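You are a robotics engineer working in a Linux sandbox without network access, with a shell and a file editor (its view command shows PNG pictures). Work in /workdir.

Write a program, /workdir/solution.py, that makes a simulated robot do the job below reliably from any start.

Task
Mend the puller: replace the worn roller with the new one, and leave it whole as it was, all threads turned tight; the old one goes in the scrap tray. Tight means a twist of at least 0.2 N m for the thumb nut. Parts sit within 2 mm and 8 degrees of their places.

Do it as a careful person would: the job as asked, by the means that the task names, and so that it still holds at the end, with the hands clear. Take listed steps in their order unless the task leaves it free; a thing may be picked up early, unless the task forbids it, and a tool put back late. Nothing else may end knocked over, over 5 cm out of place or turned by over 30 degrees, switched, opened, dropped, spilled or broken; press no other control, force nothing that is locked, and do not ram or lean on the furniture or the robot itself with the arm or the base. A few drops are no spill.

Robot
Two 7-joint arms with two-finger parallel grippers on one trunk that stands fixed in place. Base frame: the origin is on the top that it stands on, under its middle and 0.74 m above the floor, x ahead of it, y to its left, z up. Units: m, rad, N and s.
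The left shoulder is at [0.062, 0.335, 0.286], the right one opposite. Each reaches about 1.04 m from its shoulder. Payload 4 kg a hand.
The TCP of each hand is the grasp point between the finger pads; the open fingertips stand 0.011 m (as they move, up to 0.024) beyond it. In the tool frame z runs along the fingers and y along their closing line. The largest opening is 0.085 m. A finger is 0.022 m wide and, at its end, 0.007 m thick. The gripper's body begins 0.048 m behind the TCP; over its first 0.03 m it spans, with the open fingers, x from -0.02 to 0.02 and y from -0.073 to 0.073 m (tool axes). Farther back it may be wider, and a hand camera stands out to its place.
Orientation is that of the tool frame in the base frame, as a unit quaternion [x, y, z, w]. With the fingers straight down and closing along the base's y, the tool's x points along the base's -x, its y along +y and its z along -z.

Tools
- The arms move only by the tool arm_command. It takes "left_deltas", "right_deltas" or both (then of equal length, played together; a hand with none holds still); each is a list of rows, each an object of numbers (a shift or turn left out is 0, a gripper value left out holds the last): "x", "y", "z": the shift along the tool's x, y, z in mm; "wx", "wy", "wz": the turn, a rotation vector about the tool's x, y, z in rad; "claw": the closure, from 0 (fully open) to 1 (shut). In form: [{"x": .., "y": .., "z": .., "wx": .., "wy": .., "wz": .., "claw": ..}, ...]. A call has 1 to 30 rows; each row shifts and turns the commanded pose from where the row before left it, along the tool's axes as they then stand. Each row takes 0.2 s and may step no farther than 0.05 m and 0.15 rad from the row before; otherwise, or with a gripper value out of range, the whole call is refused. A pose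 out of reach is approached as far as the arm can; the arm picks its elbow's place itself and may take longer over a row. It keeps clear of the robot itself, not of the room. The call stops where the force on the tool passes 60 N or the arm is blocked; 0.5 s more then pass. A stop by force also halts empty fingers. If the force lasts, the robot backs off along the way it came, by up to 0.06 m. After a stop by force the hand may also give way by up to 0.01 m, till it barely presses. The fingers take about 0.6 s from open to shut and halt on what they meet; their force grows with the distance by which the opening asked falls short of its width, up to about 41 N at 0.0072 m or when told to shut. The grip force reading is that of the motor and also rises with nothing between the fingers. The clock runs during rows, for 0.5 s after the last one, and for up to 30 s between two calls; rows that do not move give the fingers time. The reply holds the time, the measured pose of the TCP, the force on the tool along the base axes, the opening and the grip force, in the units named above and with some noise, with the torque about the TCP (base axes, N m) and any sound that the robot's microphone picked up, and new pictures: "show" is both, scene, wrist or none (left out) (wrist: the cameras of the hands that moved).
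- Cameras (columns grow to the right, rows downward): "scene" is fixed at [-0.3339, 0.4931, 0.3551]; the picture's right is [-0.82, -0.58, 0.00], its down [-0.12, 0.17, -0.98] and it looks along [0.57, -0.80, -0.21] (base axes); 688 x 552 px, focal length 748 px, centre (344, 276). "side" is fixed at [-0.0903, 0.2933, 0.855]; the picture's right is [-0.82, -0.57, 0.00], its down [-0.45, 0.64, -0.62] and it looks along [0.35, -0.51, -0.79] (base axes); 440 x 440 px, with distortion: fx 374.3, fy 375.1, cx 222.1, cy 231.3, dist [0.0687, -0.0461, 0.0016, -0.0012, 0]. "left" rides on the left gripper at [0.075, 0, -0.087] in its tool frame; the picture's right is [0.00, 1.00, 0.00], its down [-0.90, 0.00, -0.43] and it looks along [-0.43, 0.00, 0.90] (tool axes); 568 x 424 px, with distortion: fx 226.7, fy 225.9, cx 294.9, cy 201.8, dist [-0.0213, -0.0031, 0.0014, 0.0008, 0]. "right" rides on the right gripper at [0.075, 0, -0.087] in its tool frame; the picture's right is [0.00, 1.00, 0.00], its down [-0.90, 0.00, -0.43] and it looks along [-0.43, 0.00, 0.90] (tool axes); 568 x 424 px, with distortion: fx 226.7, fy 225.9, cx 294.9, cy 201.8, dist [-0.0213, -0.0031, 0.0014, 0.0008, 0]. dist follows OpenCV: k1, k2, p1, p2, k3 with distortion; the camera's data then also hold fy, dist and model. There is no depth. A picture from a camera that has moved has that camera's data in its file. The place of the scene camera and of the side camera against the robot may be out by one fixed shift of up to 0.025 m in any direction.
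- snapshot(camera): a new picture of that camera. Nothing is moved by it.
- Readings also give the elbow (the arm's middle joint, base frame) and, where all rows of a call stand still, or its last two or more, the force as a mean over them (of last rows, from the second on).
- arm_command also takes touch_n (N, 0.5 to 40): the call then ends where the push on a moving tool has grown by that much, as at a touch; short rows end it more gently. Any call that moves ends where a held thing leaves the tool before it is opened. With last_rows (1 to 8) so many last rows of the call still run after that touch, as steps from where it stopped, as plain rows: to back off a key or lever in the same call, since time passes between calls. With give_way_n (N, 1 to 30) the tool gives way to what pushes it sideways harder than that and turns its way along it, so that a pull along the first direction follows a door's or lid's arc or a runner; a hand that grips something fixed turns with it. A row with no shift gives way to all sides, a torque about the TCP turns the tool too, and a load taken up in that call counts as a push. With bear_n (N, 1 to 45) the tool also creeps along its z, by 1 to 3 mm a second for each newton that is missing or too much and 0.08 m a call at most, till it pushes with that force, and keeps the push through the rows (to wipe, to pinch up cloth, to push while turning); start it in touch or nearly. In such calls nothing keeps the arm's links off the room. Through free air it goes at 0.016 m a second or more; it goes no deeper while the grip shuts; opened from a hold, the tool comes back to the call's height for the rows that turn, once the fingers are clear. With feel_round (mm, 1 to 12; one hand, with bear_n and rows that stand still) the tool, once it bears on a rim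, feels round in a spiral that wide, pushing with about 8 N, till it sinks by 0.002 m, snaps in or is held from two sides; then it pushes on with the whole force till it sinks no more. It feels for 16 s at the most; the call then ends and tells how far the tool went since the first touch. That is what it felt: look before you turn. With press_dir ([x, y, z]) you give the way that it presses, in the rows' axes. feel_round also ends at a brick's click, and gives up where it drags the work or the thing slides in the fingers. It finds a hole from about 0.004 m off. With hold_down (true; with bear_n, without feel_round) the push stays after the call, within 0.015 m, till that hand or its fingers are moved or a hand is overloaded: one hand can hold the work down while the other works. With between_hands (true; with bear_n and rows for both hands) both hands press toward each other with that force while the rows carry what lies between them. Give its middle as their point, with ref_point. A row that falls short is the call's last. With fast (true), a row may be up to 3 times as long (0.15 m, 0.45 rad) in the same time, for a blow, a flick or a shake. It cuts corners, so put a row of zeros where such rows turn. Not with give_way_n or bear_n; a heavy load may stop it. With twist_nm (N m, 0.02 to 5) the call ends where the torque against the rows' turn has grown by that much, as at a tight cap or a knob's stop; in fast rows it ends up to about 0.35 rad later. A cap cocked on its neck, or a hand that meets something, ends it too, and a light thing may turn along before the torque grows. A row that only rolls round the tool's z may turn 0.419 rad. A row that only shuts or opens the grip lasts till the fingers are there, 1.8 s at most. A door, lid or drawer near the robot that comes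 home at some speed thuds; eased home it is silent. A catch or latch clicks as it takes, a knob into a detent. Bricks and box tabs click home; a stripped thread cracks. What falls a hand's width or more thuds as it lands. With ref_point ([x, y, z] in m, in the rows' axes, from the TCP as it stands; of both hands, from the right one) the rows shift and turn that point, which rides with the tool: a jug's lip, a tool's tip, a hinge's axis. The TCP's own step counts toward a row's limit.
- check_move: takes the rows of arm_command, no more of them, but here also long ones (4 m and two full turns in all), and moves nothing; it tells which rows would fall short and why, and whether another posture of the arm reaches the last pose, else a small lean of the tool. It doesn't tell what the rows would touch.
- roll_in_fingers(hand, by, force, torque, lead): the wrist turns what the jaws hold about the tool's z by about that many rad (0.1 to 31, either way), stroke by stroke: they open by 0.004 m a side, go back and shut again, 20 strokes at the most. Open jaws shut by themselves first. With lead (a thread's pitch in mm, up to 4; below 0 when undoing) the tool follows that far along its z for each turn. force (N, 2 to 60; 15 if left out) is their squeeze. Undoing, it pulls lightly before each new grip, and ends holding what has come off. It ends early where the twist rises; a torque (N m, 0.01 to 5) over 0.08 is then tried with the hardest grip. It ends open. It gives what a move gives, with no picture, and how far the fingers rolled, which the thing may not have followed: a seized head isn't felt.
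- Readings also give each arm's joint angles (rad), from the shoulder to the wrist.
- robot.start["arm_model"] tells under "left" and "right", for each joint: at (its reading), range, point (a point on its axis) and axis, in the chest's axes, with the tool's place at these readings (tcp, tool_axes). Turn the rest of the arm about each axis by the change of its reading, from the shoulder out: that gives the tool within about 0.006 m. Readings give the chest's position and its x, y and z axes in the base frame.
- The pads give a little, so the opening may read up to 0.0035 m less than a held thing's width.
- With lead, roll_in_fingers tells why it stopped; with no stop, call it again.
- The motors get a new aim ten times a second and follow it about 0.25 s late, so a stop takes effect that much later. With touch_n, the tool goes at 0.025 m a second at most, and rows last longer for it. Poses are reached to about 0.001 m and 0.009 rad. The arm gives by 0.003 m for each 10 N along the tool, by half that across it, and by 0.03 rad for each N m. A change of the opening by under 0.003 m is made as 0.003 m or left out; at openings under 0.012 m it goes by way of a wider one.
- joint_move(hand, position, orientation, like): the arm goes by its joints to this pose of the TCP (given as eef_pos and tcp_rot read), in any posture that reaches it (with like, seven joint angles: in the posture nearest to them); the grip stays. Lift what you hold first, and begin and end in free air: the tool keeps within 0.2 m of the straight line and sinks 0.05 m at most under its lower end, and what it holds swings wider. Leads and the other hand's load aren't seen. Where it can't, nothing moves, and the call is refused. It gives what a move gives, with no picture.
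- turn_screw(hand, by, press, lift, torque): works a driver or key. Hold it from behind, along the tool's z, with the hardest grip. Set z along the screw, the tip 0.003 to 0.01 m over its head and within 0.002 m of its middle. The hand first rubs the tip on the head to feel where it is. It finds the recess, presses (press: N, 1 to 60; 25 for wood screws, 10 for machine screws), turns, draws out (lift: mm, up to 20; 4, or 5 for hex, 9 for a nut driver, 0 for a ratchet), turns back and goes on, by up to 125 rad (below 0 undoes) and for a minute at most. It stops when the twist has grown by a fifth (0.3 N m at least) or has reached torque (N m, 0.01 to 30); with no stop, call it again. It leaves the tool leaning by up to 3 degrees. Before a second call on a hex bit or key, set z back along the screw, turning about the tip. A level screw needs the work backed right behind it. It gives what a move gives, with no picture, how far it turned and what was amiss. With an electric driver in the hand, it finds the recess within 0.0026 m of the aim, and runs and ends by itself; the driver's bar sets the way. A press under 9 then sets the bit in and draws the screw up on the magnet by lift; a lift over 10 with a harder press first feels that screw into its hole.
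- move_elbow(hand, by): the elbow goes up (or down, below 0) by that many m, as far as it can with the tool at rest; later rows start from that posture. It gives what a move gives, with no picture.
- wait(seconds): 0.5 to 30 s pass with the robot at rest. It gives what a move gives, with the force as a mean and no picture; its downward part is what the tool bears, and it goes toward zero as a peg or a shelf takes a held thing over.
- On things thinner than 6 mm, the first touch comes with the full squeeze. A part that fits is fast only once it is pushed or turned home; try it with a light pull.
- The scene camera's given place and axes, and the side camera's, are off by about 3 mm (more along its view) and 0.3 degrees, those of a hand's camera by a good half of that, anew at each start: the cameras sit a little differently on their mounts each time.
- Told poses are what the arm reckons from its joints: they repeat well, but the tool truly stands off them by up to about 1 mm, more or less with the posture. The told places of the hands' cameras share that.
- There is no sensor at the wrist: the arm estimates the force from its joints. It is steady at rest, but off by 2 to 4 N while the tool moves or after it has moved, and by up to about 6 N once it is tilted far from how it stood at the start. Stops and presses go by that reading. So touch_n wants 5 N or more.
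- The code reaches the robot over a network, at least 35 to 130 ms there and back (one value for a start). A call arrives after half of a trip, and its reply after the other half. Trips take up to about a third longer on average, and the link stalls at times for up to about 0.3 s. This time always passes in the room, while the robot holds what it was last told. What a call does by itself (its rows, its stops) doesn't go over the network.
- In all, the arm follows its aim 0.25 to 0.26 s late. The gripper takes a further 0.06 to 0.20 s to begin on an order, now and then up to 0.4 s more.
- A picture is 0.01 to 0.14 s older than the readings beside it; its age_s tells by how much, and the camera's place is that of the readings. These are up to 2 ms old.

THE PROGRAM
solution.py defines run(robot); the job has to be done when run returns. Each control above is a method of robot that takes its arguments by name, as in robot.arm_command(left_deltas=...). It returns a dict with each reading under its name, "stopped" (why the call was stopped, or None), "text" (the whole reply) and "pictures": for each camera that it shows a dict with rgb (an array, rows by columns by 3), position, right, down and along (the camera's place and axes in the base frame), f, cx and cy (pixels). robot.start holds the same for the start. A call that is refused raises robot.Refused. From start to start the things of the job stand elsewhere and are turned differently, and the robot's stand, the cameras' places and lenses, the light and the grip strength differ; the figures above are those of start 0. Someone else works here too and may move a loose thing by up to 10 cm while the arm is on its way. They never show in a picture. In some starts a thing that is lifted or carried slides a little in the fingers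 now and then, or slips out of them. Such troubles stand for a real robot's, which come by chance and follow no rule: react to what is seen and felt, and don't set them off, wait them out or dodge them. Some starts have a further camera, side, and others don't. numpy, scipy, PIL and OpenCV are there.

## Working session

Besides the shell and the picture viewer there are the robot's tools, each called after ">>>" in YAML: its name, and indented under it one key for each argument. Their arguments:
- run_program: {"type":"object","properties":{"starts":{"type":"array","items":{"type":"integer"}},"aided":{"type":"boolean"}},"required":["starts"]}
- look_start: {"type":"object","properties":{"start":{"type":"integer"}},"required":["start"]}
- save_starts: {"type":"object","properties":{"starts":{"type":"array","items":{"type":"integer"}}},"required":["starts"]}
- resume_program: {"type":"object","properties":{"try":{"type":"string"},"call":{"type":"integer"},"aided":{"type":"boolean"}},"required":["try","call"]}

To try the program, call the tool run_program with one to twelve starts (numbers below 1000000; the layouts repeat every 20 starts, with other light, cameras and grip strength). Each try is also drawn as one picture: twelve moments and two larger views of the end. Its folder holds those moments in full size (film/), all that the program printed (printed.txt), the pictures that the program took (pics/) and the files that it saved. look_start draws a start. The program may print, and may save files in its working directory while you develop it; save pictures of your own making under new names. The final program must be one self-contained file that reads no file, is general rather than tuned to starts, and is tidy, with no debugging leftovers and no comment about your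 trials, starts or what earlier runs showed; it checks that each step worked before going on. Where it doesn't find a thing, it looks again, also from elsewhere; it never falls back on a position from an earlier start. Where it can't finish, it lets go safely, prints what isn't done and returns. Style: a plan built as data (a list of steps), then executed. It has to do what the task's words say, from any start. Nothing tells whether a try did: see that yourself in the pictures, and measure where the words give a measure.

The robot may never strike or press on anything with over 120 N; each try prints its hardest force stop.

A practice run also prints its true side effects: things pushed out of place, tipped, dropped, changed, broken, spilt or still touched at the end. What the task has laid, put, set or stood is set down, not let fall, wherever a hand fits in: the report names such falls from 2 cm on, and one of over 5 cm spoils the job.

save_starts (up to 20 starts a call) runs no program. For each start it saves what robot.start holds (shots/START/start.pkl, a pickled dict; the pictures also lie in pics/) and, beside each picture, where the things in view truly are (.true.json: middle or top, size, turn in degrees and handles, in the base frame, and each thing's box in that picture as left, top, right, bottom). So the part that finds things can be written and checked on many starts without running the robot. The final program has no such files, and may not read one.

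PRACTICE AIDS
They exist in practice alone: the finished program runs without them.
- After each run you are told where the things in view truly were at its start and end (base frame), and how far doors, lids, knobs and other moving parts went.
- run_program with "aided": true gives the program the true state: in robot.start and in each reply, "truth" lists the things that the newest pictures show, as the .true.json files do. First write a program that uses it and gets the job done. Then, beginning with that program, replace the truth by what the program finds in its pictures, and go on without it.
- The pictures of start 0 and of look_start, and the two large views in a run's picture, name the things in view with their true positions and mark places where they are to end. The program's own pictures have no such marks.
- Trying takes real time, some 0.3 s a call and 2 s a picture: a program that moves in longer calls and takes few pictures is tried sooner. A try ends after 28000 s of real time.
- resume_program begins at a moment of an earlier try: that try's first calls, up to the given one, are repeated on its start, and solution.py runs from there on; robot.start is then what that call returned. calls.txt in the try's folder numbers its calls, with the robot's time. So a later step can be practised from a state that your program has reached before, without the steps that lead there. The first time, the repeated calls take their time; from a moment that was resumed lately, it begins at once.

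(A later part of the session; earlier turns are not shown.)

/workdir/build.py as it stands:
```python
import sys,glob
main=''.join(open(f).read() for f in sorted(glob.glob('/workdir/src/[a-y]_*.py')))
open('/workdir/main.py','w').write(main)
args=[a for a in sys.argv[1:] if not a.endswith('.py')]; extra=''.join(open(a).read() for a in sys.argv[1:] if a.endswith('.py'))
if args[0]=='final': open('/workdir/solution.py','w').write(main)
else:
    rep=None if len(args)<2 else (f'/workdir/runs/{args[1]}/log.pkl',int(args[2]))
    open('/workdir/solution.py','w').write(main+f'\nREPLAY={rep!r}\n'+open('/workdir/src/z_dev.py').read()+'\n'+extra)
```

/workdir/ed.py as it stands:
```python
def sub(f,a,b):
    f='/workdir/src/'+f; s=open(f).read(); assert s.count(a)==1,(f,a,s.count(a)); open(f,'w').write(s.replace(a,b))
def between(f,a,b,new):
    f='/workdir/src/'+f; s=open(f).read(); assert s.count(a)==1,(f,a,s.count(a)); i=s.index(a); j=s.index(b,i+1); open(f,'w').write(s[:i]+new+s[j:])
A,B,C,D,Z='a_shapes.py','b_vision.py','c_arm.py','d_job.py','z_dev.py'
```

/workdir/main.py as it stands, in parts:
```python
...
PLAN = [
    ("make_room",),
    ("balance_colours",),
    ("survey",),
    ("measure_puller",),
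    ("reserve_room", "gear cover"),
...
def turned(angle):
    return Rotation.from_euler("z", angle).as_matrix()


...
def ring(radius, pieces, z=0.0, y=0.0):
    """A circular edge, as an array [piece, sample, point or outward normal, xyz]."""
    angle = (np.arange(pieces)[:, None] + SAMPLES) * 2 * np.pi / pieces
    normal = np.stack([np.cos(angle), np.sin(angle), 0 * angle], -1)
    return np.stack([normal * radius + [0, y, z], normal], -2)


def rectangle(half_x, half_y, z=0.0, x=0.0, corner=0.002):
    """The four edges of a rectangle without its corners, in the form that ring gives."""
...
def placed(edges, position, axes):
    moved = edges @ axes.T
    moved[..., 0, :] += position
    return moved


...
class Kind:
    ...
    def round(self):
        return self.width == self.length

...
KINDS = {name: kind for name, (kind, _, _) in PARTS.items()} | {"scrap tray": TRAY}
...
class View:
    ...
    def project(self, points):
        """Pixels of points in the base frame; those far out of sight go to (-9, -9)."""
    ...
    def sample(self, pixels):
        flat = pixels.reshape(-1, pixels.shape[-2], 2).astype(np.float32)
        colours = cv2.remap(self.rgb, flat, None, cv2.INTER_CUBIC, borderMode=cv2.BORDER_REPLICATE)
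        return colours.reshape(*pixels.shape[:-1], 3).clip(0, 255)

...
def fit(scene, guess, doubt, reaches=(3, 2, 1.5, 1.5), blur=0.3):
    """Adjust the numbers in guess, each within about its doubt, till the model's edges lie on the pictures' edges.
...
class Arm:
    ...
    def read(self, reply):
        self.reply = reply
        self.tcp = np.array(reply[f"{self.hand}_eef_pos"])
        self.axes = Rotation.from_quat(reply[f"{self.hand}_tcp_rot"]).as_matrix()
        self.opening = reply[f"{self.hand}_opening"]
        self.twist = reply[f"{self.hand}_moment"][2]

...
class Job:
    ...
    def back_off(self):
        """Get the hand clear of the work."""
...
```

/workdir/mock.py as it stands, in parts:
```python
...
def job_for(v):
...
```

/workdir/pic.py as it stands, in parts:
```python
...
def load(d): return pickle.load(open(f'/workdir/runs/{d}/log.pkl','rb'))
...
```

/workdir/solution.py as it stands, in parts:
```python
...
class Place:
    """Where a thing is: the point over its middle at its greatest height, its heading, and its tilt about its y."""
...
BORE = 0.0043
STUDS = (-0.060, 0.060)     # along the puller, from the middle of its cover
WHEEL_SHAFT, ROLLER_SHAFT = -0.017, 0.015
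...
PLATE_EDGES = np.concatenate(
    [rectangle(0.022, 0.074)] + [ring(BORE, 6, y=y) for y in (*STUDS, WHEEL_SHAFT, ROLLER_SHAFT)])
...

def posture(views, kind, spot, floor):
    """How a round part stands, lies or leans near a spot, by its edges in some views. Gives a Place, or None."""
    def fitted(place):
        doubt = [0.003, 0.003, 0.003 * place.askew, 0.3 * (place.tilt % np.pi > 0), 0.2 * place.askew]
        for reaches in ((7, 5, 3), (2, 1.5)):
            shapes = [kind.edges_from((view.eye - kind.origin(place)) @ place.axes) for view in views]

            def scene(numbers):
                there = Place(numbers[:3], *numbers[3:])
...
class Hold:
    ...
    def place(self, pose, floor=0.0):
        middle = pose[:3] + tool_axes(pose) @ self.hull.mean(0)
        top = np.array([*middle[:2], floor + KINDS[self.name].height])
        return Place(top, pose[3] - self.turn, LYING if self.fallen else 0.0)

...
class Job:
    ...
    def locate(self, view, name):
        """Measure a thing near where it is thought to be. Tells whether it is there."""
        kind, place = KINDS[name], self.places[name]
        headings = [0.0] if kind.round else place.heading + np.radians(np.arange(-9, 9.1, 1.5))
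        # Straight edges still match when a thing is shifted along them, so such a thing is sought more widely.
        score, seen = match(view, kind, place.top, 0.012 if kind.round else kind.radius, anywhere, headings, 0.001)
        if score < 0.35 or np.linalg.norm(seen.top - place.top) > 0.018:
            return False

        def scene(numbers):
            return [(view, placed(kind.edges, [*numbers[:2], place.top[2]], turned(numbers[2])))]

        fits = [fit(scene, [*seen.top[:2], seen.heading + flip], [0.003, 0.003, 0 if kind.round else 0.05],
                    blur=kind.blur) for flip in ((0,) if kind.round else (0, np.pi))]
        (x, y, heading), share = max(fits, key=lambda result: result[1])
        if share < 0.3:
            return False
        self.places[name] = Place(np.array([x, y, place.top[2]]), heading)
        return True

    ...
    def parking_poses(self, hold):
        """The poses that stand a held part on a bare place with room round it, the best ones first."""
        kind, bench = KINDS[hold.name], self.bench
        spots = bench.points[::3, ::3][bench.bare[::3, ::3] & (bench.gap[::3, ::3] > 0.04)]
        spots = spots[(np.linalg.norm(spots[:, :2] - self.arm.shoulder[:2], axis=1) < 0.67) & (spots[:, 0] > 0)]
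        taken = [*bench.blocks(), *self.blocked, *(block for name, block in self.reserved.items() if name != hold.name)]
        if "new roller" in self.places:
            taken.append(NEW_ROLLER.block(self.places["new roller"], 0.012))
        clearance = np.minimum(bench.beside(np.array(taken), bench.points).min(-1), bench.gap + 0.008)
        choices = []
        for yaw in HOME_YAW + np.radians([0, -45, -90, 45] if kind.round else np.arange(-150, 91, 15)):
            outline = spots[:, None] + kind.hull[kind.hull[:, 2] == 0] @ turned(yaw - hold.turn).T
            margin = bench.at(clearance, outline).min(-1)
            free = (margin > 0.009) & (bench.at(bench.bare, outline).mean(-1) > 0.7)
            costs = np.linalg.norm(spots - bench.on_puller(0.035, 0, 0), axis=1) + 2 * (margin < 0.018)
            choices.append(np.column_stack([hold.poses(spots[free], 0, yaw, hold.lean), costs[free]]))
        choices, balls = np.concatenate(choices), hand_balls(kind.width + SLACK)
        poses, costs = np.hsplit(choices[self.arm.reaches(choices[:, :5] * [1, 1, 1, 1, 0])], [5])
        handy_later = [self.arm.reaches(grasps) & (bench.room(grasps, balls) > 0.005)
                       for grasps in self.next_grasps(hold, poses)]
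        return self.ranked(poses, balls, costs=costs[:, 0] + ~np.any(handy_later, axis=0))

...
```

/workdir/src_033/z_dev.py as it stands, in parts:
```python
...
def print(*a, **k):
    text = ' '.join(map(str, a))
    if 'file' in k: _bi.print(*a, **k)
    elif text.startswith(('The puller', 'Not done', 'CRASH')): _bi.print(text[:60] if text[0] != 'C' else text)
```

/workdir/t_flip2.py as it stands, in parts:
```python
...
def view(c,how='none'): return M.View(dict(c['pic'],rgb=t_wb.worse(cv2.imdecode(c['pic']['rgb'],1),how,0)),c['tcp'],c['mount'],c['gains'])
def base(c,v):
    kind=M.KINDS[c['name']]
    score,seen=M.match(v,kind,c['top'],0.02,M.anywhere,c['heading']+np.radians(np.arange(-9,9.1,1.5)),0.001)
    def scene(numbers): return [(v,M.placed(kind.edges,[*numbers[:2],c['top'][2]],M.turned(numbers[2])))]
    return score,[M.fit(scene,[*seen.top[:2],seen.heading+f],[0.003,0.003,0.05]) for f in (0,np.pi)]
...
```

```bash
cd /workdir && cat > t_flip3.py <<'EOF'
from t_flip2 import *
def rect(c,v,num):
    """the plate's top face, rectified: rows along it"""
    ys=np.arange(-0.080,0.0801,0.00025); xs=np.arange(-0.008,0.0081,0.00025)
    pts=np.stack([*np.meshgrid(xs,ys),np.zeros((len(ys),len(xs)))],-1)@M.turned(num[2]).T+[*num[:2],c['top'][2]]
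    return ys,xs,v.sample(v.project(pts))
def one(a):
    c,how=a; v=view(c,how); score,fits=base(c,v); num=fits[0][0]
    holes=np.concatenate([M.ring(M.BORE,6,y=y) for y in (-0.016,0.016)]); rest=np.concatenate([M.rectangle(0.022,0.074)]+[M.ring(M.BORE,6,y=y) for y in M.STUDS])
    def scene(n): return [(v,M.placed(np.concatenate([rest,M.placed(holes,[0,n[3],0],np.eye(3))]),[*n[:2],c['top'][2]],M.turned(n[2])))]
    A=M.fit(scene,[*num,0],[0.003,0.003,0.05,0.003])[0][3]
    rest2=np.concatenate([M.ring(M.BORE,6,y=y) for y in M.STUDS])
    def scene(n): return [(v,M.placed(np.concatenate([rest2,M.placed(holes,[0,n[3],0],np.eye(3))]),[*n[:2],c['top'][2]],M.turned(n[2])))]
    B=M.fit(scene,[*num,0],[0.003,0.003,0.05,0.003],(3,3,3))[0][3]
    ys,xs,im=rect(c,v,num); g=np.log(im.mean(-1)+20)
    prof=(g[:,abs(xs)>0.006].mean(1)-g[:,abs(xs)<0.002].mean(1)).clip(0); cen=[]
    for y in (-0.06,-0.016,0.016,0.06):
        k=abs(ys-y)<0.008; w=prof[k]; w=(w/w.max()-0.25).clip(0,0.35); cen.append((w*ys[k]).sum()/w.sum())
    Cc=(cen[1]+cen[2]-cen[0]-cen[3])/2
    return fits[0][1]-fits[1][1],A*1000,B*1000,Cc*1000
if __name__=='__main__':
  for how in sys.argv[1:]:
    R=np.array(Pool(2).map(one,[(c,how) for c in C]))
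    for name in ('gear cover','bearing plate','1010'):
        k=np.array([c['name']==name and c['run']!='1010' or c['run']==name for c in C]); print(how,name,k.sum(),'old wrong',(R[k,0]<=0).sum(),[f'{n}: mean {R[k,i].mean():.2f} sd {R[k,i].std():.2f} max {R[k,i].max():.2f} wrong {(R[k,i]>0).sum()}' for i,n in ((1,'A'),(2,'B'),(3,'C'))])
    for c,r in zip(C,R):
        if how=='none' and r[1:].max()>-0.4: print(c['run'],c['n'],c['name'],r)
EOF
time timeout 570 python3 t_flip3.py none blur0.8
```

```text
none gear cover 152 old wrong 0 ['A: mean -1.17 sd 0.10 max -0.90 wrong 0', 'B: mean -1.07 sd 0.10 max -0.85 wrong 0', 'C: mean -1.08 sd 0.38 max 2.90 wrong 1']
none bearing plate 236 old wrong 4 ['A: mean -1.17 sd 0.22 max -0.43 wrong 0', 'B: mean -1.09 sd 0.14 max -0.40 wrong 0', 'C: mean -0.98 sd 0.20 max 1.28 wrong 1']
none 1010 19 old wrong 1 ['A: mean -0.44 sd 0.42 max 0.21 wrong 2', 'B: mean -0.78 sd 0.15 max -0.61 wrong 0', 'C: mean -0.99 sd 0.10 max -0.73 wrong 0']
022_start213 256 bearing plate [-0.03 -1.16 -0.4   1.28]
024_start244 245 bearing plate [ 0.12 -1.   -1.01 -0.4 ]
024_start254 205 gear cover [ 0.06 -1.47 -1.13  2.9 ]
1010 285 bearing plate [ 0.04 -0.36 -0.66 -1.11]
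1010 301 bearing plate [ 0.03 -0.11 -0.7  -1.  ]
1010 306 bearing plate [ 0.01 -0.1  -0.73 -0.97]
1010 340 bearing plate [ 0.09 -0.26 -0.72 -0.91]
1010 360 bearing plate [ 0.04 -0.37 -0.85 -1.02]
1010 380 bearing plate [ 0.02  0.13 -0.64 -0.96]
1010 384 bearing plate [ 0.01 -0.04 -0.78 -1.09]
1010 386 bearing plate [ 0.01 -0.32 -0.65 -0.99]
1010 399 bearing plate [ 0.05  0.21 -0.61 -1.01]
1010 403 bearing plate [ 0.01 -0.19 -0.72 -0.97]
1010 405 bearing plate [ 0.04 -0.22 -0.9  -0.73]
blur0.8 gear cover 152 old wrong 0 ['A: mean -1.18 sd 0.10 max -0.89 wrong 0', 'B: mean -1.10 sd 0.11 max -0.88 wrong 0', 'C: mean -1.09 sd 0.37 max 2.97 wrong 1']
blur0.8 bearing plate 236 old wrong 2 ['A: mean -1.14 sd 0.25 max -0.14 wrong 0', 'B: mean -1.10 sd 0.15 max -0.56 wrong 0', 'C: mean -0.97 sd 0.19 max 1.50 wrong 1']
blur0.8 1010 19 old wrong 7 ['A: mean -0.31 sd 0.42 max 0.30 wrong 5', 'B: mean -0.74 sd 0.18 max -0.56 wrong 0', 'C: mean -1.01 sd 0.10 max -0.75 wrong 0']
real	1m31.851s
user	2m56.504s
sys	0m0.582s
```

```bash
cd /workdir && cat > /tmp/e4.py <<'EOF'
import sys; sys.path.insert(0,'/workdir')
from ed import *
sub(B,'''def posture(views, kind, spot, floor):''','''def end_for_end(view, place):
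    """Whether a plate lies the other way round than place says, by how its two shaft holes sit between the others."""
    def scene(numbers):
        holes = [*STUDS, numbers[3] + WHEEL_SHAFT, numbers[3] + ROLLER_SHAFT]
        edges = np.concatenate([ring(BORE, 6, y=y) for y in holes])
        return [(view, placed(edges, [*numbers[:2], place.top[2]], turned(numbers[2])))]

    midway = -(WHEEL_SHAFT + ROLLER_SHAFT) / 2
    numbers, _ = fit(scene, [*place.top[:2], place.heading, midway], [0.003, 0.003, 0.05, 0.003], (3, 3, 3))
    return numbers[3] > midway


def posture(views, kind, spot, floor):''')
between(D,'''        fits = [fit(scene, [*seen.top[:2], seen.heading + flip], [0.003, 0.003, 0 if kind.round''','''        if share < 0.3:
            return False
        self.places[name] = Place(np.array([x, y, place.top[2]]), heading)''','''        doubt = [0.003, 0.003, 0 if kind.round else 0.05]
        (x, y, heading), share = fit(scene, [*seen.top[:2], seen.heading], doubt, blur=kind.blur)
        if kind.edges is PLATE_EDGES and end_for_end(view, Place(np.array([x, y, place.top[2]]), heading)):
            (x, y, heading), share = fit(scene, [x, y, heading + np.pi], doubt, blur=kind.blur)
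''')
EOF
python3 /tmp/e4.py && python3 build.py final && cp final_033.py solution.py && cat > t_flip4.py <<'EOF'
from t_flip2 import *
job=M.Job(t_wb.R())
def one(a):
    c,how=a; v=view(c,how); out=[]
    for f in (0,np.pi):
        job.places[c['name']]=M.Place(c['top'].copy(),c['heading']+f); ok=job.locate(v,c['name']); p=job.places[c['name']]
        out+=[ok,np.cos(p.heading-c['heading'])>0,*(p.top-c['top'])[:2]*1000]
    return out
if __name__=='__main__':
  for how in sys.argv[1:]:
    R=np.array(Pool(2).map(one,[(c,how) for c in C]),float); k=np.array([c['run']!='1010' for c in C])
    print(how,len(R),'found',R[:,[0,4]].sum(0),'right',R[:,[1,5]].sum(0),'shift vs old p99',np.percentile(abs(R[k][:,[2,3,6,7]]),99,axis=0),'max',abs(R[k][:,[2,3,6,7]]).max(0))
    for c,r in zip(C,R):
        if not r[[0,1,4,5]].all(): print(c['run'],c['n'],c['name'],r)
EOF
time timeout 570 python3 t_flip4.py none blur0.8+noise3
```

```text
none 407 found [407. 407.] right [407. 407.] shift vs old p99 [0.1 0.1 0.1 0.1] max [0.17 2.13 0.17 1.78]
blur0.8+noise3 407 found [407. 407.] right [407. 407.] shift vs old p99 [0.2  0.19 0.2  0.19] max [0.36 2.55 0.36 1.79]
real	3m50.610s
user	7m31.834s
sys	0m0.611s
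```

```bash
cd /workdir && cat > t_turn.py <<'EOF'
"""planning mock: a parked plate is found turned end for end; how many attempts till it is on?"""
import os; os.environ['OMP_NUM_THREADS']=os.environ['OPENBLAS_NUM_THREADS']='1'
import pickle,sys,numpy as np,main as M,mock
from multiprocessing import Pool
B=pickle.load(open('benches.pkl','rb'))
def play(k):
    r,job=mock.job_for(B[k]); res=[]
    job.search=lambda name:None
    def lose(name):
        p=job.places[name]; job.hold=None; job.places[name]=M.Place(np.array([*job.arm.tcp[:2],p.top[2]]),p.heading); res.append('drawn')
    job.lose=lose
    for action,*things in M.PLAN[4:]:
        if action in("screw_tight","check_work"): continue
        r.name=things[0] if things else None
        if action=='put_on' and not M.KINDS[r.name].round:
            job.places[r.name].heading+=np.pi
        for n in range(12):
            try: getattr(job,action)(*things); job.tried,job.failed=[],[]; break
            except M.Trouble as e: job.back_off()
        else: return k,res+['FAIL',action,things]
        if n or action=='put_on' and not M.KINDS[r.name].round: res.append((r.name[:5],n))
    return k,res
if __name__=='__main__':
    for o in Pool(2).map(play,[int(a) for a in sys.argv[1:]] or sorted(B)): print(o)
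EOF
time timeout 570 python3 t_turn.py
```

```text
(0, [('beari', 1), ('gear ', 1)])
(1, [('beari', 1), ('gear ', 1)])
(2, [('beari', 1), ('gear ', 1)])
(3, [('beari', 1), ('gear ', 1)])
(4, [('beari', 1), ('gear ', 1)])
(5, [('beari', 0), ('gear ', 1)])
(6, [('beari', 1), ('gear ', 1)])
(7, [('beari', 0), ('gear ', 1)])
(8, [('beari', 0), ('gear ', 1)])
(9, [('beari', 0), ('gear ', 1)])
(10, [('beari', 1), ('gear ', 1)])
(11, [('beari', 1), ('gear ', 1)])
(12, [('beari', 1), ('gear ', 1)])
(14, [('beari', 1), ('gear ', 1)])
(15, [('beari', 10), ('gear ', 1)])
(16, [('beari', 1), ('gear ', 1)])
real	1m21.708s
user	2m6.961s
sys	0m31.278s
```

```bash
cd /workdir && python3 - <<'EOF'
import sys; sys.path.insert(0,'/workdir')
from ed import *
sub(D,"costs=costs[:, 0] + ~np.any(handy_later, axis=0))","costs=costs[:, 0] + 3 * ~np.any(handy_later, axis=0))")
EOF
python3 build.py final && cp final_033.py solution.py && time timeout 570 python3 t_turn.py
```

```text
(0, [('beari', 1), ('gear ', 1)])
(1, [('beari', 1), ('gear ', 1)])
(2, [('beari', 1), ('gear ', 1)])
(3, [('beari', 1), ('gear ', 1)])
(4, [('beari', 1), ('gear ', 1)])
(5, [('beari', 0), ('gear ', 1)])
(6, [('beari', 1), ('gear ', 1)])
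(7, [('beari', 0), ('gear ', 1)])
(8, [('beari', 0), ('gear ', 1)])
(9, [('beari', 0), ('gear ', 1)])
(10, [('beari', 1), ('gear ', 1)])
(11, [('beari', 1), ('gear ', 1)])
(12, [('beari', 1), ('gear ', 1)])
(14, [('beari', 1), ('gear ', 1)])
(15, [('beari', 1), ('gear ', 1)])
(16, [('beari', 1), ('gear ', 1)])
real	1m33.098s
user	2m26.990s
sys	0m32.793s
```

```bash
cd /workdir && python3 - <<'EOF'
import glob,re,numpy as np,os
rows=[]
for d in sorted(glob.glob('runs/0[12][0-9]_*')+glob.glob('runs/031*')):
    if int(d[5:8])<19 or not os.path.exists(d+'/notes.txt'): continue
    t=open(d+'/notes.txt').read()
    g=[float(x) for x in re.findall(r'grip ([\d.]+)',t)]
    T=re.findall(r'tighten (True|False) \[(.*?)\]',t); m=[]
    for ok,l in T:
        v=np.array(l.split(','),float)
        if len(v)==13:
            tw=np.r_[np.nan,v[:-1]]; free=np.mean(tw[1:4]); gr=tw[4:-1]; m.append((ok=='True',(gr[1:]+gr[:-1]).max()/2-free))
    if g and m: rows.append((np.median(g),d[5:],[round(float(x),2) for ok,x in m if ok],[round(float(x),2) for ok,x in m if not ok and x>0.15]))
rows.sort()
print(len(rows),'grip pct',np.percentile([r[0] for r in rows],[0,5,25,50,75,95,100]))
for r in rows[:12]: print(r)
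print('...'); 
for r in rows[-3:]: print(r)
A=np.array([(r[0],x) for r in rows for x in r[2]]); print(np.polyfit(*A.T,1),np.percentile(A[:,1],[0,1,5,50]))
EOF
```

```text
48 grip pct [34.7   35.735 38.7   42.3   45.025 49.7   49.8  ]
(np.float64(34.7), '026_start291', [0.5, 0.4], [])
(np.float64(35.7), '022_start215', [0.38, 0.56], [])
(np.float64(35.7), '026_start297', [0.49, 0.62], [])
(np.float64(35.8), '024_start240', [0.43, 0.42], [])
(np.float64(35.8), '026_start281', [0.44, 0.44], [])
(np.float64(37.6), '022_start213', [0.57, 0.39], [])
(np.float64(37.6), '031_start304', [0.66, 0.56], [])
(np.float64(37.7), '019_start106', [0.5, 0.56], [])
(np.float64(37.7), '023_start236', [0.4, 0.35], [])
(np.float64(37.8), '023_start235', [0.52, 0.59], [])
(np.float64(38.7), '022_start220', [0.42, 0.48], [])
(np.float64(38.7), '022_start231', [0.38, 0.53], [])
...
(np.float64(49.7), '022_start200', [0.53, 0.55], [])
(np.float64(49.7), '022_start211', [0.51, 0.57], [])
(np.float64(49.8), '026_start292', [0.42, 0.56], [0.21])
[0.00243868 0.40748918] [0.27   0.2795 0.38   0.52  ]
```

```bash
cd /workdir && python3 build.py final && cp solution.py final_035.py && rm -rf src_035 && cp -r src src_035 && md5sum solution.py && awk 'length>120{print FILENAME": "FNR}' solution.py; diff final_033.py solution.py; timeout 200 python3 -c "
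import t_wb; print(t_wb.one(('runs/034_start1010','none'))[1])"
```

```text
b8ce60a608519b7e16f4b1dc0e529962  solution.py
437a438,449
> def end_for_end(view, place):
>     """Whether a plate lies the other way round than place says, by how its two shaft holes sit between the others."""
>     def scene(numbers):
>         holes = [*STUDS, numbers[3] + WHEEL_SHAFT, numbers[3] + ROLLER_SHAFT]
>         edges = np.concatenate([ring(BORE, 6, y=y) for y in holes])
>         return [(view, placed(edges, [*numbers[:2], place.top[2]], turned(numbers[2])))]
> 
>     midway = -(WHEEL_SHAFT + ROLLER_SHAFT) / 2
>     numbers, _ = fit(scene, [*place.top[:2], place.heading, midway], [0.003, 0.003, 0.05, 0.003], (3, 3, 3))
>     return numbers[3] > midway
> 
> 
1095,1097c1107,1110
<         fits = [fit(scene, [*seen.top[:2], seen.heading + flip], [0.003, 0.003, 0 if kind.round else 0.05],
<                     blur=kind.blur) for flip in ((0,) if kind.round else (0, np.pi))]
<         (x, y, heading), share = max(fits, key=lambda result: result[1])
---
>         doubt = [0.003, 0.003, 0 if kind.round else 0.05]
>         (x, y, heading), share = fit(scene, [*seen.top[:2], seen.heading], doubt, blur=kind.blur)
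>         if kind.edges is PLATE_EDGES and end_for_end(view, Place(np.array([x, y, place.top[2]]), heading)):
>             (x, y, heading), share = fit(scene, [x, y, heading + np.pi], doubt, blur=kind.blur)
1493c1506
<         return self.ranked(poses, balls, costs=costs[:, 0] + ~np.any(handy_later, axis=0))
---
>         return self.ranked(poses, balls, costs=costs[:, 0] + 3 * ~np.any(handy_later, axis=0))
[0.6162316799163818, 0.5887387990951538, 0.8268633484840393, 0.6344563961029053, 0.8000258207321167, np.int64(16583)]
```

>>> run_program:
  starts: [324,325,326,327,328,329,330,331,332,333,334,335]

```text
start 324: the program ran to its end; ended at 755 s after 488 calls; force stops 0; side effects: none; picture: runs/035_start324/film.png
truly, at the start (base frame, m): roller middle [0.205, -0.077, 0.015], turned 161.0 degrees; knurled wheel middle [0.24, 0.058, 0.029], turned -90.0 degrees; bearing plate middle [0.24, 0.075, 0.049], turned -90.0 degrees; large gear middle [0.24, 0.09, 0.058], turned -90.0 degrees; gear cover middle [0.24, 0.075, 0.071], turned -90.0 degrees; thumb nut middle [0.24, 0.135, 0.082], turned -90.0 degrees; thumb nut middle [0.24, 0.015, 0.082], turned -90.0 degrees; worn roller middle [0.24, 0.09, 0.029], turned -90.0 degrees; scrap top [0.337, -0.182, 0.004], turned -87.0 degrees; elastic puller leaflet middle [0.518, -0.076, 0.133], turned -86.0 degrees; scrap tray middle [0.337, -0.182, 0.014], turned -87.0 degrees; tension unit leaflet middle [0.529, 0.535, 0.133], turned -90.0 degrees
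truly, at the end (base frame, m): roller middle [0.205, -0.077, 0.015], turned 161.0 degrees; knurled wheel middle [0.24, 0.058, 0.029], turned -90.0 degrees; bearing plate middle [0.24, 0.075, 0.049], turned -90.0 degrees; large gear middle [0.24, 0.09, 0.058], turned -90.0 degrees; gear cover middle [0.24, 0.075, 0.071], turned -90.0 degrees; thumb nut middle [0.24, 0.135, 0.082], turned -90.0 degrees; thumb nut middle [0.296, -0.081, 0.008], turned 54.0 degrees; worn roller middle [0.24, 0.09, 0.029], turned -90.0 degrees; scrap top [0.338, -0.188, 0.004], turned -84.0 degrees; tension unit leaflet middle [0.529, 0.535, 0.133], turned -90.0 degrees; elastic puller leaflet middle [0.518, -0.076, 0.133], turned -86.0 degrees; scrap tray middle [0.338, -0.188, 0.014], turned -84.0 degrees
take_off: stopped in row 6 (right hand): the held thing left the tool; the commanded pose is now the measured one
take_off: the right thumb nut cannot be taken upright
take_off: stopped in row 1 (right hand): the held thing left the tool; the commanded pose is now the measured one
unscrew: the arm fell short
unscrew: the arm fell short
unscrew: the arm fell short
unscrew: the arm fell short
unscrew: the arm fell short
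unscrew: the arm fell short
unscrew: the arm fell short
unscrew: the arm fell short
unscrew: the arm fell short
unscrew: the arm fell short
unscrew: the arm fell short
unscrew: the arm fell short
unscrew: the arm fell short
unscrew: the arm fell short
unscrew: the arm fell short
unscrew: the arm fell short
unscrew: the arm fell short
unscrew: the arm fell short
Not done: unscrew left thumb nut; take_off left thumb nut; take_off gear cover; take_off right spacer; take_off left spacer; take_off small gear; take_off large gear; take_off bearing plate; scrap worn roller; put_on new roller; put_on bearing plate; put_on large gear; put_on small gear; put_on left spacer; put_on right spacer; put_on gear cover; put_on left thumb nut; put_on right thumb nut; screw_tight left thumb nut; screw_tight right thumb nut; check_work; withdraw

start 325: the program ran to its end; ended at 855 s after 497 calls; force stops 0; side effects: none; picture: runs/035_start325/film.png
truly, at the start (base frame, m): roller middle [0.249, -0.075, 0.015], turned 0.0 degrees; knurled wheel middle [0.29, 0.008, 0.029], turned -90.0 degrees; bearing plate middle [0.29, 0.025, 0.049], turned -90.0 degrees; large gear middle [0.29, 0.04, 0.058], turned -90.0 degrees; gear cover middle [0.29, 0.025, 0.071], turned -90.0 degrees; spacer middle [0.29, 0.085, 0.06], turned -90.0 degrees; spacer middle [0.29, -0.035, 0.06], turned -90.0 degrees; thumb nut middle [0.29, 0.085, 0.082], turned -90.0 degrees; thumb nut middle [0.29, -0.035, 0.082], turned -90.0 degrees; worn roller middle [0.29, 0.04, 0.029], turned -90.0 degrees; scrap top [0.36, -0.131, 0.004], turned -8.0 degrees; elastic puller leaflet middle [0.569, -0.068, 0.133], turned -94.0 degrees; scrap tray middle [0.36, -0.131, 0.014], turned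 -8.0 degrees; tension unit leaflet middle [0.579, 0.485, 0.133], turned -90.0 degrees
truly, at the end (base frame, m): roller middle [0.29, 0.04, 0.029], turned 15.0 degrees; knurled wheel middle [0.29, 0.008, 0.029], turned -90.0 degrees; bearing plate middle [0.289, 0.025, 0.049], turned -90.0 degrees; large gear middle [0.29, 0.04, 0.058], turned -91.0 degrees; gear cover middle [0.29, 0.025, 0.071], turned -91.0 degrees; spacer middle [0.29, 0.085, 0.06], turned -90.0 degrees; spacer middle [0.29, -0.035, 0.06], turned -121.0 degrees; thumb nut middle [0.29, 0.085, 0.082], turned 49.0 degrees; thumb nut middle [0.29, -0.035, 0.082], turned 33.0 degrees; worn roller middle [0.361, -0.13, 0.019], turned -91.0 degrees; scrap top [0.36, -0.131, 0.004], turned -8.0 degrees; scrap tray middle [0.36, -0.131, 0.014], turned -8.0 degrees; tension unit leaflet middle [0.579, 0.485, 0.133], turned -90.0 degrees; elastic puller leaflet middle [0.569, -0.068, 0.133], turned -94.0 degrees
The puller is mended and the worn roller is in the scrap tray.

start 326: the program ran to its end; ended at 872 s after 493 calls; force stops 0; side effects: none; picture: runs/035_start326/film.png
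truly, at the start (base frame, m): roller middle [0.279, -0.146, 0.015], turned -12.0 degrees; knurled wheel middle [0.24, 0.058, 0.029], turned -90.0 degrees; bearing plate middle [0.24, 0.075, 0.049], turned -90.0 degrees; large gear middle [0.24, 0.09, 0.058], turned -90.0 degrees; small gear middle [0.24, 0.058, 0.058], turned -90.0 degrees; gear cover middle [0.24, 0.075, 0.071], turned -90.0 degrees; spacer middle [0.24, 0.015, 0.06], turned -90.0 degrees; thumb nut middle [0.24, 0.135, 0.082], turned -90.0 degrees; thumb nut middle [0.24, 0.015, 0.082], turned -90.0 degrees; worn roller middle [0.24, 0.09, 0.029], turned -90.0 degrees; scrap top [0.156, -0.012, 0.004], turned -93.0 degrees; elastic puller leaflet middle [0.479, 0.038, 0.133], turned -89.0 degrees; tension unit leaflet middle [0.529, 0.535, 0.133], turned -90.0 degrees; scrap tray middle [0.156, -0.012, 0.014], turned -93.0 degrees
truly, at the end (base frame, m): roller middle [0.24, 0.09, 0.029], turned -12.0 degrees; knurled wheel middle [0.24, 0.058, 0.029], turned -90.0 degrees; bearing plate middle [0.24, 0.075, 0.049], turned -90.0 degrees; large gear middle [0.24, 0.09, 0.058], turned -90.0 degrees; small gear middle [0.24, 0.058, 0.058], turned -90.0 degrees; gear cover middle [0.24, 0.075, 0.071], turned -90.0 degrees; spacer middle [0.24, 0.015, 0.06], turned -105.0 degrees; thumb nut middle [0.24, 0.135, 0.082], turned 34.0 degrees; thumb nut middle [0.24, 0.015, 0.082], turned 35.0 degrees; worn roller middle [0.154, -0.012, 0.019], turned -45.0 degrees; scrap top [0.156, -0.012, 0.004], turned -93.0 degrees; scrap tray middle [0.156, -0.012, 0.014], turned -93.0 degrees; elastic puller leaflet middle [0.479, 0.038, 0.133], turned -89.0 degrees; tension unit leaflet middle [0.529,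 0.535, 0.133], turned -90.0 degrees
The puller is mended and the worn roller is in the scrap tray.

start 327: the program ran to its end; ended at 865 s after 498 calls; force stops 0; side effects: none; picture: runs/035_start327/film.png
truly, at the start (base frame, m): roller middle [0.347, -0.275, 0.015], turned -17.0 degrees; knurled wheel middle [0.29, 0.008, 0.029], turned -90.0 degrees; bearing plate middle [0.29, 0.025, 0.049], turned -90.0 degrees; large gear middle [0.29, 0.04, 0.058], turned -90.0 degrees; small gear middle [0.29, 0.008, 0.058], turned -90.0 degrees; gear cover middle [0.29, 0.025, 0.071], turned -90.0 degrees; spacer middle [0.29, -0.035, 0.06], turned -90.0 degrees; thumb nut middle [0.29, 0.085, 0.082], turned -90.0 degrees; thumb nut middle [0.29, -0.035, 0.082], turned -90.0 degrees; worn roller middle [0.29, 0.04, 0.029], turned -90.0 degrees; scrap top [0.343, -0.174, 0.004], turned 100.0 degrees; elastic puller leaflet middle [0.579, -0.115, 0.133], turned -90.0 degrees; scrap tray middle [0.343, -0.174, 0.014], turned 100.0 degrees; tension unit leaflet middle [0.579, 0.485, 0.133], turned -90.0 degrees
truly, at the end (base frame, m): roller middle [0.29, 0.04, 0.029], turned -17.0 degrees; knurled wheel middle [0.29, 0.008, 0.029], turned -90.0 degrees; bearing plate middle [0.289, 0.025, 0.049], turned -90.0 degrees; large gear middle [0.29, 0.04, 0.058], turned -91.0 degrees; small gear middle [0.29, 0.008, 0.058], turned -90.0 degrees; gear cover middle [0.289, 0.024, 0.071], turned -90.0 degrees; spacer middle [0.29, -0.035, 0.06], turned -90.0 degrees; thumb nut middle [0.29, 0.085, 0.082], turned 32.0 degrees; thumb nut middle [0.29, -0.035, 0.082], turned 77.0 degrees; worn roller middle [0.341, -0.175, 0.019], turned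 -135.0 degrees; scrap top [0.343, -0.174, 0.004], turned 100.0 degrees; scrap tray middle [0.343, -0.174, 0.014], turned 100.0 degrees; tension unit leaflet middle [0.579, 0.485, 0.133], turned -90.0 degrees; elastic puller leaflet middle [0.579, -0.115, 0.133], turned -90.0 degrees
The puller is mended and the worn roller is in the scrap tray.

start 328: the program ran to its end; ended at 852 s after 497 calls; force stops 0; side effects: none; picture: runs/035_start328/film.png
truly, at the start (base frame, m): roller middle [0.408, 0.001, 0.015], turned 173.0 degrees; knurled wheel middle [0.29, 0.008, 0.029], turned -90.0 degrees; bearing plate middle [0.29, 0.025, 0.049], turned -90.0 degrees; large gear middle [0.29, 0.04, 0.058], turned -90.0 degrees; gear cover middle [0.29, 0.025, 0.071], turned -90.0 degrees; spacer middle [0.29, -0.035, 0.06], turned -90.0 degrees; thumb nut middle [0.29, 0.085, 0.082], turned -90.0 degrees; thumb nut middle [0.29, -0.035, 0.082], turned -90.0 degrees; worn roller middle [0.29, 0.04, 0.029], turned -90.0 degrees; scrap top [0.327, -0.177, 0.004], turned -148.0 degrees; elastic puller leaflet middle [0.569, -0.166, 0.133], turned -91.0 degrees; scrap tray middle [0.327, -0.177, 0.014], turned -148.0 degrees; tension unit leaflet middle [0.579, 0.485, 0.133], turned -90.0 degrees
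truly, at the end (base frame, m): roller middle [0.29, 0.04, 0.029], turned 83.0 degrees; knurled wheel middle [0.29, 0.008, 0.029], turned -90.0 degrees; bearing plate middle [0.29, 0.026, 0.049], turned -90.0 degrees; large gear middle [0.29, 0.04, 0.058], turned -91.0 degrees; gear cover middle [0.29, 0.025, 0.071], turned -91.0 degrees; spacer middle [0.29, -0.035, 0.06], turned -90.0 degrees; thumb nut middle [0.29, 0.085, 0.082], turned 34.0 degrees; thumb nut middle [0.29, -0.035, 0.082], turned 78.0 degrees; worn roller middle [0.327, -0.177, 0.019], turned -90.0 degrees; scrap top [0.327, -0.177, 0.004], turned -148.0 degrees; scrap tray middle [0.327, -0.177, 0.014], turned -148.0 degrees; tension unit leaflet middle [0.579, 0.485, 0.133], turned -90.0 degrees; elastic puller leaflet middle [0.569, -0.166, 0.133], turned -91.0 degrees
The puller is mended and the worn roller is in the scrap tray.

start 329: the program ran to its end; ended at 954 s after 571 calls; force stops 0; side effects: none; picture: runs/035_start329/film.png
truly, at the start (base frame, m): roller middle [0.382, -0.074, 0.015], turned -175.0 degrees; knurled wheel middle [0.29, 0.008, 0.029], turned -90.0 degrees; bearing plate middle [0.29, 0.025, 0.049], turned -90.0 degrees; large gear middle [0.29, 0.04, 0.058], turned -90.0 degrees; small gear middle [0.29, 0.008, 0.058], turned -90.0 degrees; gear cover middle [0.29, 0.025, 0.071], turned -90.0 degrees; spacer middle [0.29, 0.085, 0.06], turned -90.0 degrees; spacer middle [0.29, -0.035, 0.06], turned -90.0 degrees; thumb nut middle [0.29, 0.085, 0.082], turned -90.0 degrees; thumb nut middle [0.29, -0.035, 0.082], turned -90.0 degrees; worn roller middle [0.29, 0.04, 0.029], turned -90.0 degrees; scrap top [0.42, -0.29,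 0.004], turned -90.0 degrees; scrap tray middle [0.42, -0.29, 0.014], turned -90.0 degrees; elastic puller leaflet middle [0.585, -0.035, 0.133], turned -91.0 degrees
truly, at the end (base frame, m): roller middle [0.29, 0.04, 0.029], turned -163.0 degrees; knurled wheel middle [0.29, 0.008, 0.029], turned -96.0 degrees; bearing plate middle [0.29, 0.025, 0.049], turned -90.0 degrees; large gear middle [0.29, 0.04, 0.058], turned -90.0 degrees; small gear middle [0.29, 0.008, 0.058], turned -84.0 degrees; gear cover middle [0.29, 0.024, 0.071], turned -90.0 degrees; spacer middle [0.29, 0.085, 0.06], turned -91.0 degrees; spacer middle [0.29, -0.035, 0.06], turned -91.0 degrees; thumb nut middle [0.29, 0.085, 0.082], turned 33.0 degrees; thumb nut middle [0.29, -0.035, 0.082], turned 35.0 degrees; worn roller middle [0.42, -0.29, 0.019], turned -45.0 degrees; scrap top [0.42, -0.29, 0.004], turned -90.0 degrees; tension unit leaflet middle [0.579, 0.485, 0.133], turned -90.0 degrees; elastic puller leaflet middle [0.585, -0.035, 0.133], turned -91.0 degrees
put_on: stopped in row 4 (right hand): the held thing left the tool; the commanded pose is now the measured one
put_on: there is no room for the hand
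put_on: the bearing plate is not between the fingers
The puller is mended and the worn roller is in the scrap tray.

start 330: the program ran to its end; ended at 1026 s after 588 calls; force stops 0; side effects: none; picture: runs/035_start330/film.png
truly, at the start (base frame, m): roller middle [0.433, 0.027, 0.015], turned -52.0 degrees; knurled wheel middle [0.29, 0.058, 0.029], turned -90.0 degrees; bearing plate middle [0.29, 0.075, 0.049], turned -90.0 degrees; large gear middle [0.29, 0.09, 0.058], turned -90.0 degrees; gear cover middle [0.29, 0.075, 0.071], turned -90.0 degrees; spacer middle [0.29, 0.135, 0.06], turned -90.0 degrees; thumb nut middle [0.29, 0.135, 0.082], turned -90.0 degrees; thumb nut middle [0.29, 0.015, 0.082], turned -90.0 degrees; worn roller middle [0.29, 0.09, 0.029], turned -90.0 degrees; scrap top [0.324, -0.137, 0.004], turned -80.0 degrees; elastic puller leaflet middle [0.582, -0.031, 0.133], turned -89.0 degrees; scrap tray middle [0.324, -0.137, 0.014], turned -80.0 degrees; tension unit leaflet middle [0.579, 0.535, 0.133], turned -90.0 degrees
truly, at the end (base frame, m): roller middle [0.29, 0.09, 0.029], turned -142.0 degrees; knurled wheel middle [0.29, 0.058, 0.029], turned -90.0 degrees; bearing plate middle [0.29, 0.075, 0.049], turned -90.0 degrees; large gear middle [0.29, 0.09, 0.058], turned -90.0 degrees; gear cover middle [0.289, 0.075, 0.071], turned -90.0 degrees; spacer middle [0.29, 0.135, 0.06], turned -90.0 degrees; thumb nut middle [0.29, 0.135, 0.082], turned 17.0 degrees; thumb nut middle [0.29, 0.015, 0.082], turned 34.0 degrees; worn roller middle [0.322, -0.137, 0.019], turned -135.0 degrees; scrap top [0.324, -0.137, 0.004], turned -80.0 degrees; scrap tray middle [0.324, -0.137, 0.014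], turned -80.0 degrees; tension unit leaflet middle [0.579, 0.535, 0.133], turned -90.0 degrees; elastic puller leaflet middle [0.582, -0.031, 0.133], turned -89.0 degrees
put_on: the small gear is not between the fingers
put_on: the gear cover is not where it was
The puller is mended and the worn roller is in the scrap tray.

start 331: the program ran to its end; ended at 924 s after 518 calls; force stops 0; side effects: none; picture: runs/035_start331/film.png
truly, at the start (base frame, m): roller middle [0.144, -0.2, 0.015], turned 17.0 degrees; knurled wheel middle [0.14, 0.058, 0.029], turned -90.0 degrees; bearing plate middle [0.14, 0.075, 0.049], turned -90.0 degrees; large gear middle [0.14, 0.09, 0.058], turned -90.0 degrees; small gear middle [0.14, 0.058, 0.058], turned -90.0 degrees; gear cover middle [0.14, 0.075, 0.071], turned -90.0 degrees; spacer middle [0.14, 0.015, 0.06], turned -90.0 degrees; thumb nut middle [0.14, 0.135, 0.082], turned -90.0 degrees; thumb nut middle [0.14, 0.015, 0.082], turned -90.0 degrees; worn roller middle [0.14, 0.09, 0.029], turned -90.0 degrees; scrap top [0.27, -0.24, 0.004], turned -90.0 degrees; elastic puller leaflet middle [0.432, -0.099, 0.133], turned -89.0 degrees; scrap tray middle [0.27, -0.24, 0.014], turned -90.0 degrees; tension unit leaflet middle [0.429, 0.535, 0.133], turned -90.0 degrees
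truly, at the end (base frame, m): roller middle [0.14, 0.09, 0.029], turned 2.0 degrees; knurled wheel middle [0.14, 0.058, 0.029], turned -90.0 degrees; bearing plate middle [0.14, 0.076, 0.049], turned -90.0 degrees; large gear middle [0.14, 0.09, 0.058], turned -90.0 degrees; small gear middle [0.14, 0.058, 0.058], turned -90.0 degrees; gear cover middle [0.14, 0.075, 0.071], turned -91.0 degrees; spacer middle [0.14, 0.015, 0.06], turned -90.0 degrees; thumb nut middle [0.14, 0.135, 0.082], turned 32.0 degrees; thumb nut middle [0.14, 0.015, 0.082], turned 34.0 degrees; worn roller middle [0.265, -0.238, 0.019], turned -44.0 degrees; scrap top [0.27, -0.24, 0.004], turned -90.0 degrees; elastic puller leaflet middle [0.432, -0.099, 0.133], turned -89.0 degrees; tension unit leaflet middle [0.429, 0.535, 0.133], turned -90.0 degrees; scrap tray middle [0.27, -0.24, 0.014], turned -90.0 degrees
The puller is mended and the worn roller is in the scrap tray.

start 332: the program ran to its end; ended at 883 s after 504 calls; force stops 0; side effects: none; picture: runs/035_start332/film.png
truly, at the start (base frame, m): roller middle [0.159, 0.171, 0.015], turned 56.0 degrees; knurled wheel middle [0.24, 0.058, 0.029], turned -90.0 degrees; bearing plate middle [0.24, 0.075, 0.049], turned -90.0 degrees; large gear middle [0.24, 0.09, 0.058], turned -90.0 degrees; small gear middle [0.24, 0.058, 0.058], turned -90.0 degrees; gear cover middle [0.24, 0.075, 0.071], turned -90.0 degrees; spacer middle [0.24, 0.015, 0.06], turned -90.0 degrees; thumb nut middle [0.24, 0.135, 0.082], turned -90.0 degrees; thumb nut middle [0.24, 0.015, 0.082], turned -90.0 degrees; worn roller middle [0.24, 0.09, 0.029], turned -90.0 degrees; scrap top [0.37, -0.24, 0.004], turned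 -90.0 degrees; tension unit leaflet middle [0.529, 0.535, 0.133], turned -90.0 degrees; elastic puller leaflet middle [0.532, -0.063, 0.133], turned -91.0 degrees; scrap tray middle [0.37, -0.24, 0.014], turned -90.0 degrees
truly, at the end (base frame, m): roller middle [0.24, 0.09, 0.029], turned 56.0 degrees; knurled wheel middle [0.24, 0.058, 0.029], turned -90.0 degrees; bearing plate middle [0.24, 0.075, 0.049], turned -90.0 degrees; large gear middle [0.24, 0.09, 0.058], turned -75.0 degrees; small gear middle [0.24, 0.058, 0.058], turned -90.0 degrees; gear cover middle [0.24, 0.075, 0.071], turned -90.0 degrees; spacer middle [0.24, 0.015, 0.06], turned -91.0 degrees; thumb nut middle [0.24, 0.135, 0.082], turned 33.0 degrees; thumb nut middle [0.24, 0.015, 0.082], turned 66.0 degrees; worn roller middle [0.369, -0.241, 0.019], turned -53.0 degrees; scrap top [0.37, -0.24, 0.004], turned -90.0 degrees; tension unit leaflet middle [0.529, 0.535, 0.133], turned -90.0 degrees; elastic puller leaflet middle [0.532, -0.063, 0.133], turned -91.0 degrees; scrap tray middle [0.37, -0.24, 0.014], turned -90.0 degrees
The puller is mended and the worn roller is in the scrap tray.

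start 333: the program ran to its end; ended at 1102 s after 651 calls; force stops 0; side effects: none; picture: runs/035_start333/film.png
truly, at the start (base frame, m): roller middle [0.334, -0.053, 0.015], turned -140.0 degrees; knurled wheel middle [0.24, 0.058, 0.029], turned -90.0 degrees; bearing plate middle [0.24, 0.075, 0.049], turned -90.0 degrees; gear cover middle [0.24, 0.075, 0.071], turned -90.0 degrees; spacer middle [0.24, 0.015, 0.06], turned -90.0 degrees; thumb nut middle [0.24, 0.135, 0.082], turned -90.0 degrees; thumb nut middle [0.24, 0.015, 0.082], turned -90.0 degrees; worn roller middle [0.24, 0.09, 0.029], turned -90.0 degrees; scrap top [0.354, -0.209, 0.004], turned -171.0 degrees; elastic puller leaflet middle [0.529, -0.065, 0.133], turned -90.0 degrees; scrap tray middle [0.354, -0.209, 0.014], turned -171.0 degrees; tension unit leaflet middle [0.529, 0.535, 0.133], turned -90.0 degrees
truly, at the end (base frame, m): roller middle [0.24, 0.09, 0.029], turned -140.0 degrees; knurled wheel middle [0.24, 0.058, 0.029], turned -90.0 degrees; bearing plate middle [0.24, 0.075, 0.049], turned -90.0 degrees; gear cover middle [0.24, 0.075, 0.071], turned -90.0 degrees; spacer middle [0.24, 0.015, 0.06], turned -90.0 degrees; thumb nut middle [0.24, 0.135, 0.082], turned -177.0 degrees; thumb nut middle [0.24, 0.015, 0.082], turned 67.0 degrees; worn roller middle [0.354, -0.209, 0.019], turned -89.0 degrees; scrap top [0.354, -0.209, 0.004], turned -171.0 degrees; tension unit leaflet middle [0.529, 0.535, 0.133], turned -90.0 degrees; elastic puller leaflet middle [0.529, -0.065, 0.133], turned -90.0 degrees; scrap tray middle [0.354, -0.209, 0.014], turned -171.0 degrees
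take_off: stopped in row 2 (right hand): the held thing left the tool; the commanded pose is now the measured one
scrap: stopped in row 5 (right hand): the held thing left the tool; the commanded pose is now the measured one
put_on: stopped in row 1 (right hand): the held thing left the tool; the commanded pose is now the measured one
The puller is mended and the worn roller is in the scrap tray.

start 334: the program ran to its end; ended at 881 s after 498 calls; force stops 0; side effects: none; picture: runs/035_start334/film.png
truly, at the start (base frame, m): roller middle [0.36, -0.062, 0.015], turned 176.0 degrees; knurled wheel middle [0.24, 0.008, 0.029], turned -90.0 degrees; bearing plate middle [0.24, 0.025, 0.049], turned -90.0 degrees; large gear middle [0.24, 0.04, 0.058], turned -90.0 degrees; gear cover middle [0.24, 0.025, 0.071], turned -90.0 degrees; spacer middle [0.24, -0.035, 0.06], turned -90.0 degrees; thumb nut middle [0.24, 0.085, 0.082], turned -90.0 degrees; thumb nut middle [0.24, -0.035, 0.082], turned -90.0 degrees; worn roller middle [0.24, 0.04, 0.029], turned -90.0 degrees; scrap top [0.278, -0.19, 0.004], turned 23.0 degrees; elastic puller leaflet middle [0.511, -0.126, 0.133], turned -89.0 degrees; scrap tray middle [0.278, -0.19, 0.014], turned 23.0 degrees; tension unit leaflet middle [0.529, 0.485, 0.133], turned -90.0 degrees
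truly, at the end (base frame, m): roller middle [0.24, 0.04, 0.029], turned 101.0 degrees; knurled wheel middle [0.24, 0.008, 0.029], turned -90.0 degrees; bearing plate middle [0.24, 0.025, 0.049], turned -90.0 degrees; large gear middle [0.24, 0.04, 0.058], turned -90.0 degrees; gear cover middle [0.24, 0.025, 0.071], turned -91.0 degrees; spacer middle [0.24, -0.035, 0.06], turned -90.0 degrees; thumb nut middle [0.24, 0.085, 0.082], turned 33.0 degrees; thumb nut middle [0.24, -0.035, 0.082], turned 5.0 degrees; worn roller middle [0.276, -0.19, 0.019], turned -90.0 degrees; scrap top [0.278, -0.19, 0.004], turned 23.0 degrees; tension unit leaflet middle [0.529, 0.485, 0.133], turned -90.0 degrees; scrap tray middle [0.278, -0.19, 0.014], turned 23.0 degrees; elastic puller leaflet middle [0.511, -0.126, 0.133], turned -89.0 degrees
The puller is mended and the worn roller is in the scrap tray.

start 335: the program ran to its end; ended at 905 s after 538 calls; force stops 0; side effects: none; picture: runs/035_start335/film.png
truly, at the start (base frame, m): roller middle [0.087, -0.096, 0.015], turned 153.0 degrees; knurled wheel middle [0.14, 0.058, 0.029], turned -90.0 degrees; bearing plate middle [0.14, 0.075, 0.049], turned -90.0 degrees; large gear middle [0.14, 0.09, 0.058], turned -90.0 degrees; small gear middle [0.14, 0.058, 0.058], turned -90.0 degrees; gear cover middle [0.14, 0.075, 0.071], turned -90.0 degrees; spacer middle [0.14, 0.015, 0.06], turned -90.0 degrees; thumb nut middle [0.14, 0.135, 0.082], turned -90.0 degrees; thumb nut middle [0.14, 0.015, 0.082], turned -90.0 degrees; worn roller middle [0.14, 0.09, 0.029], turned -90.0 degrees; scrap top [0.231, -0.178, 0.004], turned 76.0 degrees; elastic puller leaflet middle [0.402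, -0.02, 0.133], turned -90.0 degrees; scrap tray middle [0.231, -0.178, 0.014], turned 76.0 degrees; tension unit leaflet middle [0.429, 0.535, 0.133], turned -90.0 degrees
truly, at the end (base frame, m): roller middle [0.14, 0.09, 0.029], turned 173.0 degrees; knurled wheel middle [0.14, 0.058, 0.029], turned -90.0 degrees; bearing plate middle [0.14, 0.075, 0.049], turned -90.0 degrees; large gear middle [0.14, 0.09, 0.058], turned -74.0 degrees; small gear middle [0.14, 0.058, 0.058], turned 105.0 degrees; gear cover middle [0.139, 0.075, 0.071], turned -90.0 degrees; spacer middle [0.14, 0.015, 0.06], turned -90.0 degrees; thumb nut middle [0.14, 0.135, 0.082], turned 34.0 degrees; thumb nut middle [0.14, 0.015, 0.082], turned 33.0 degrees; worn roller middle [0.229, -0.176, 0.019], turned -24.0 degrees; scrap top [0.231, -0.178, 0.004], turned 76.0 degrees; elastic puller leaflet middle [0.402, -0.02, 0.133], turned -90.0 degrees; tension unit leaflet middle [0.429, 0.535, 0.133], turned -90.0 degrees; scrap tray middle [0.231, -0.178, 0.014], turned 76.0 degrees
put_on: the new roller is not where it was
The puller is mended and the worn roller is in the scrap tray.
```

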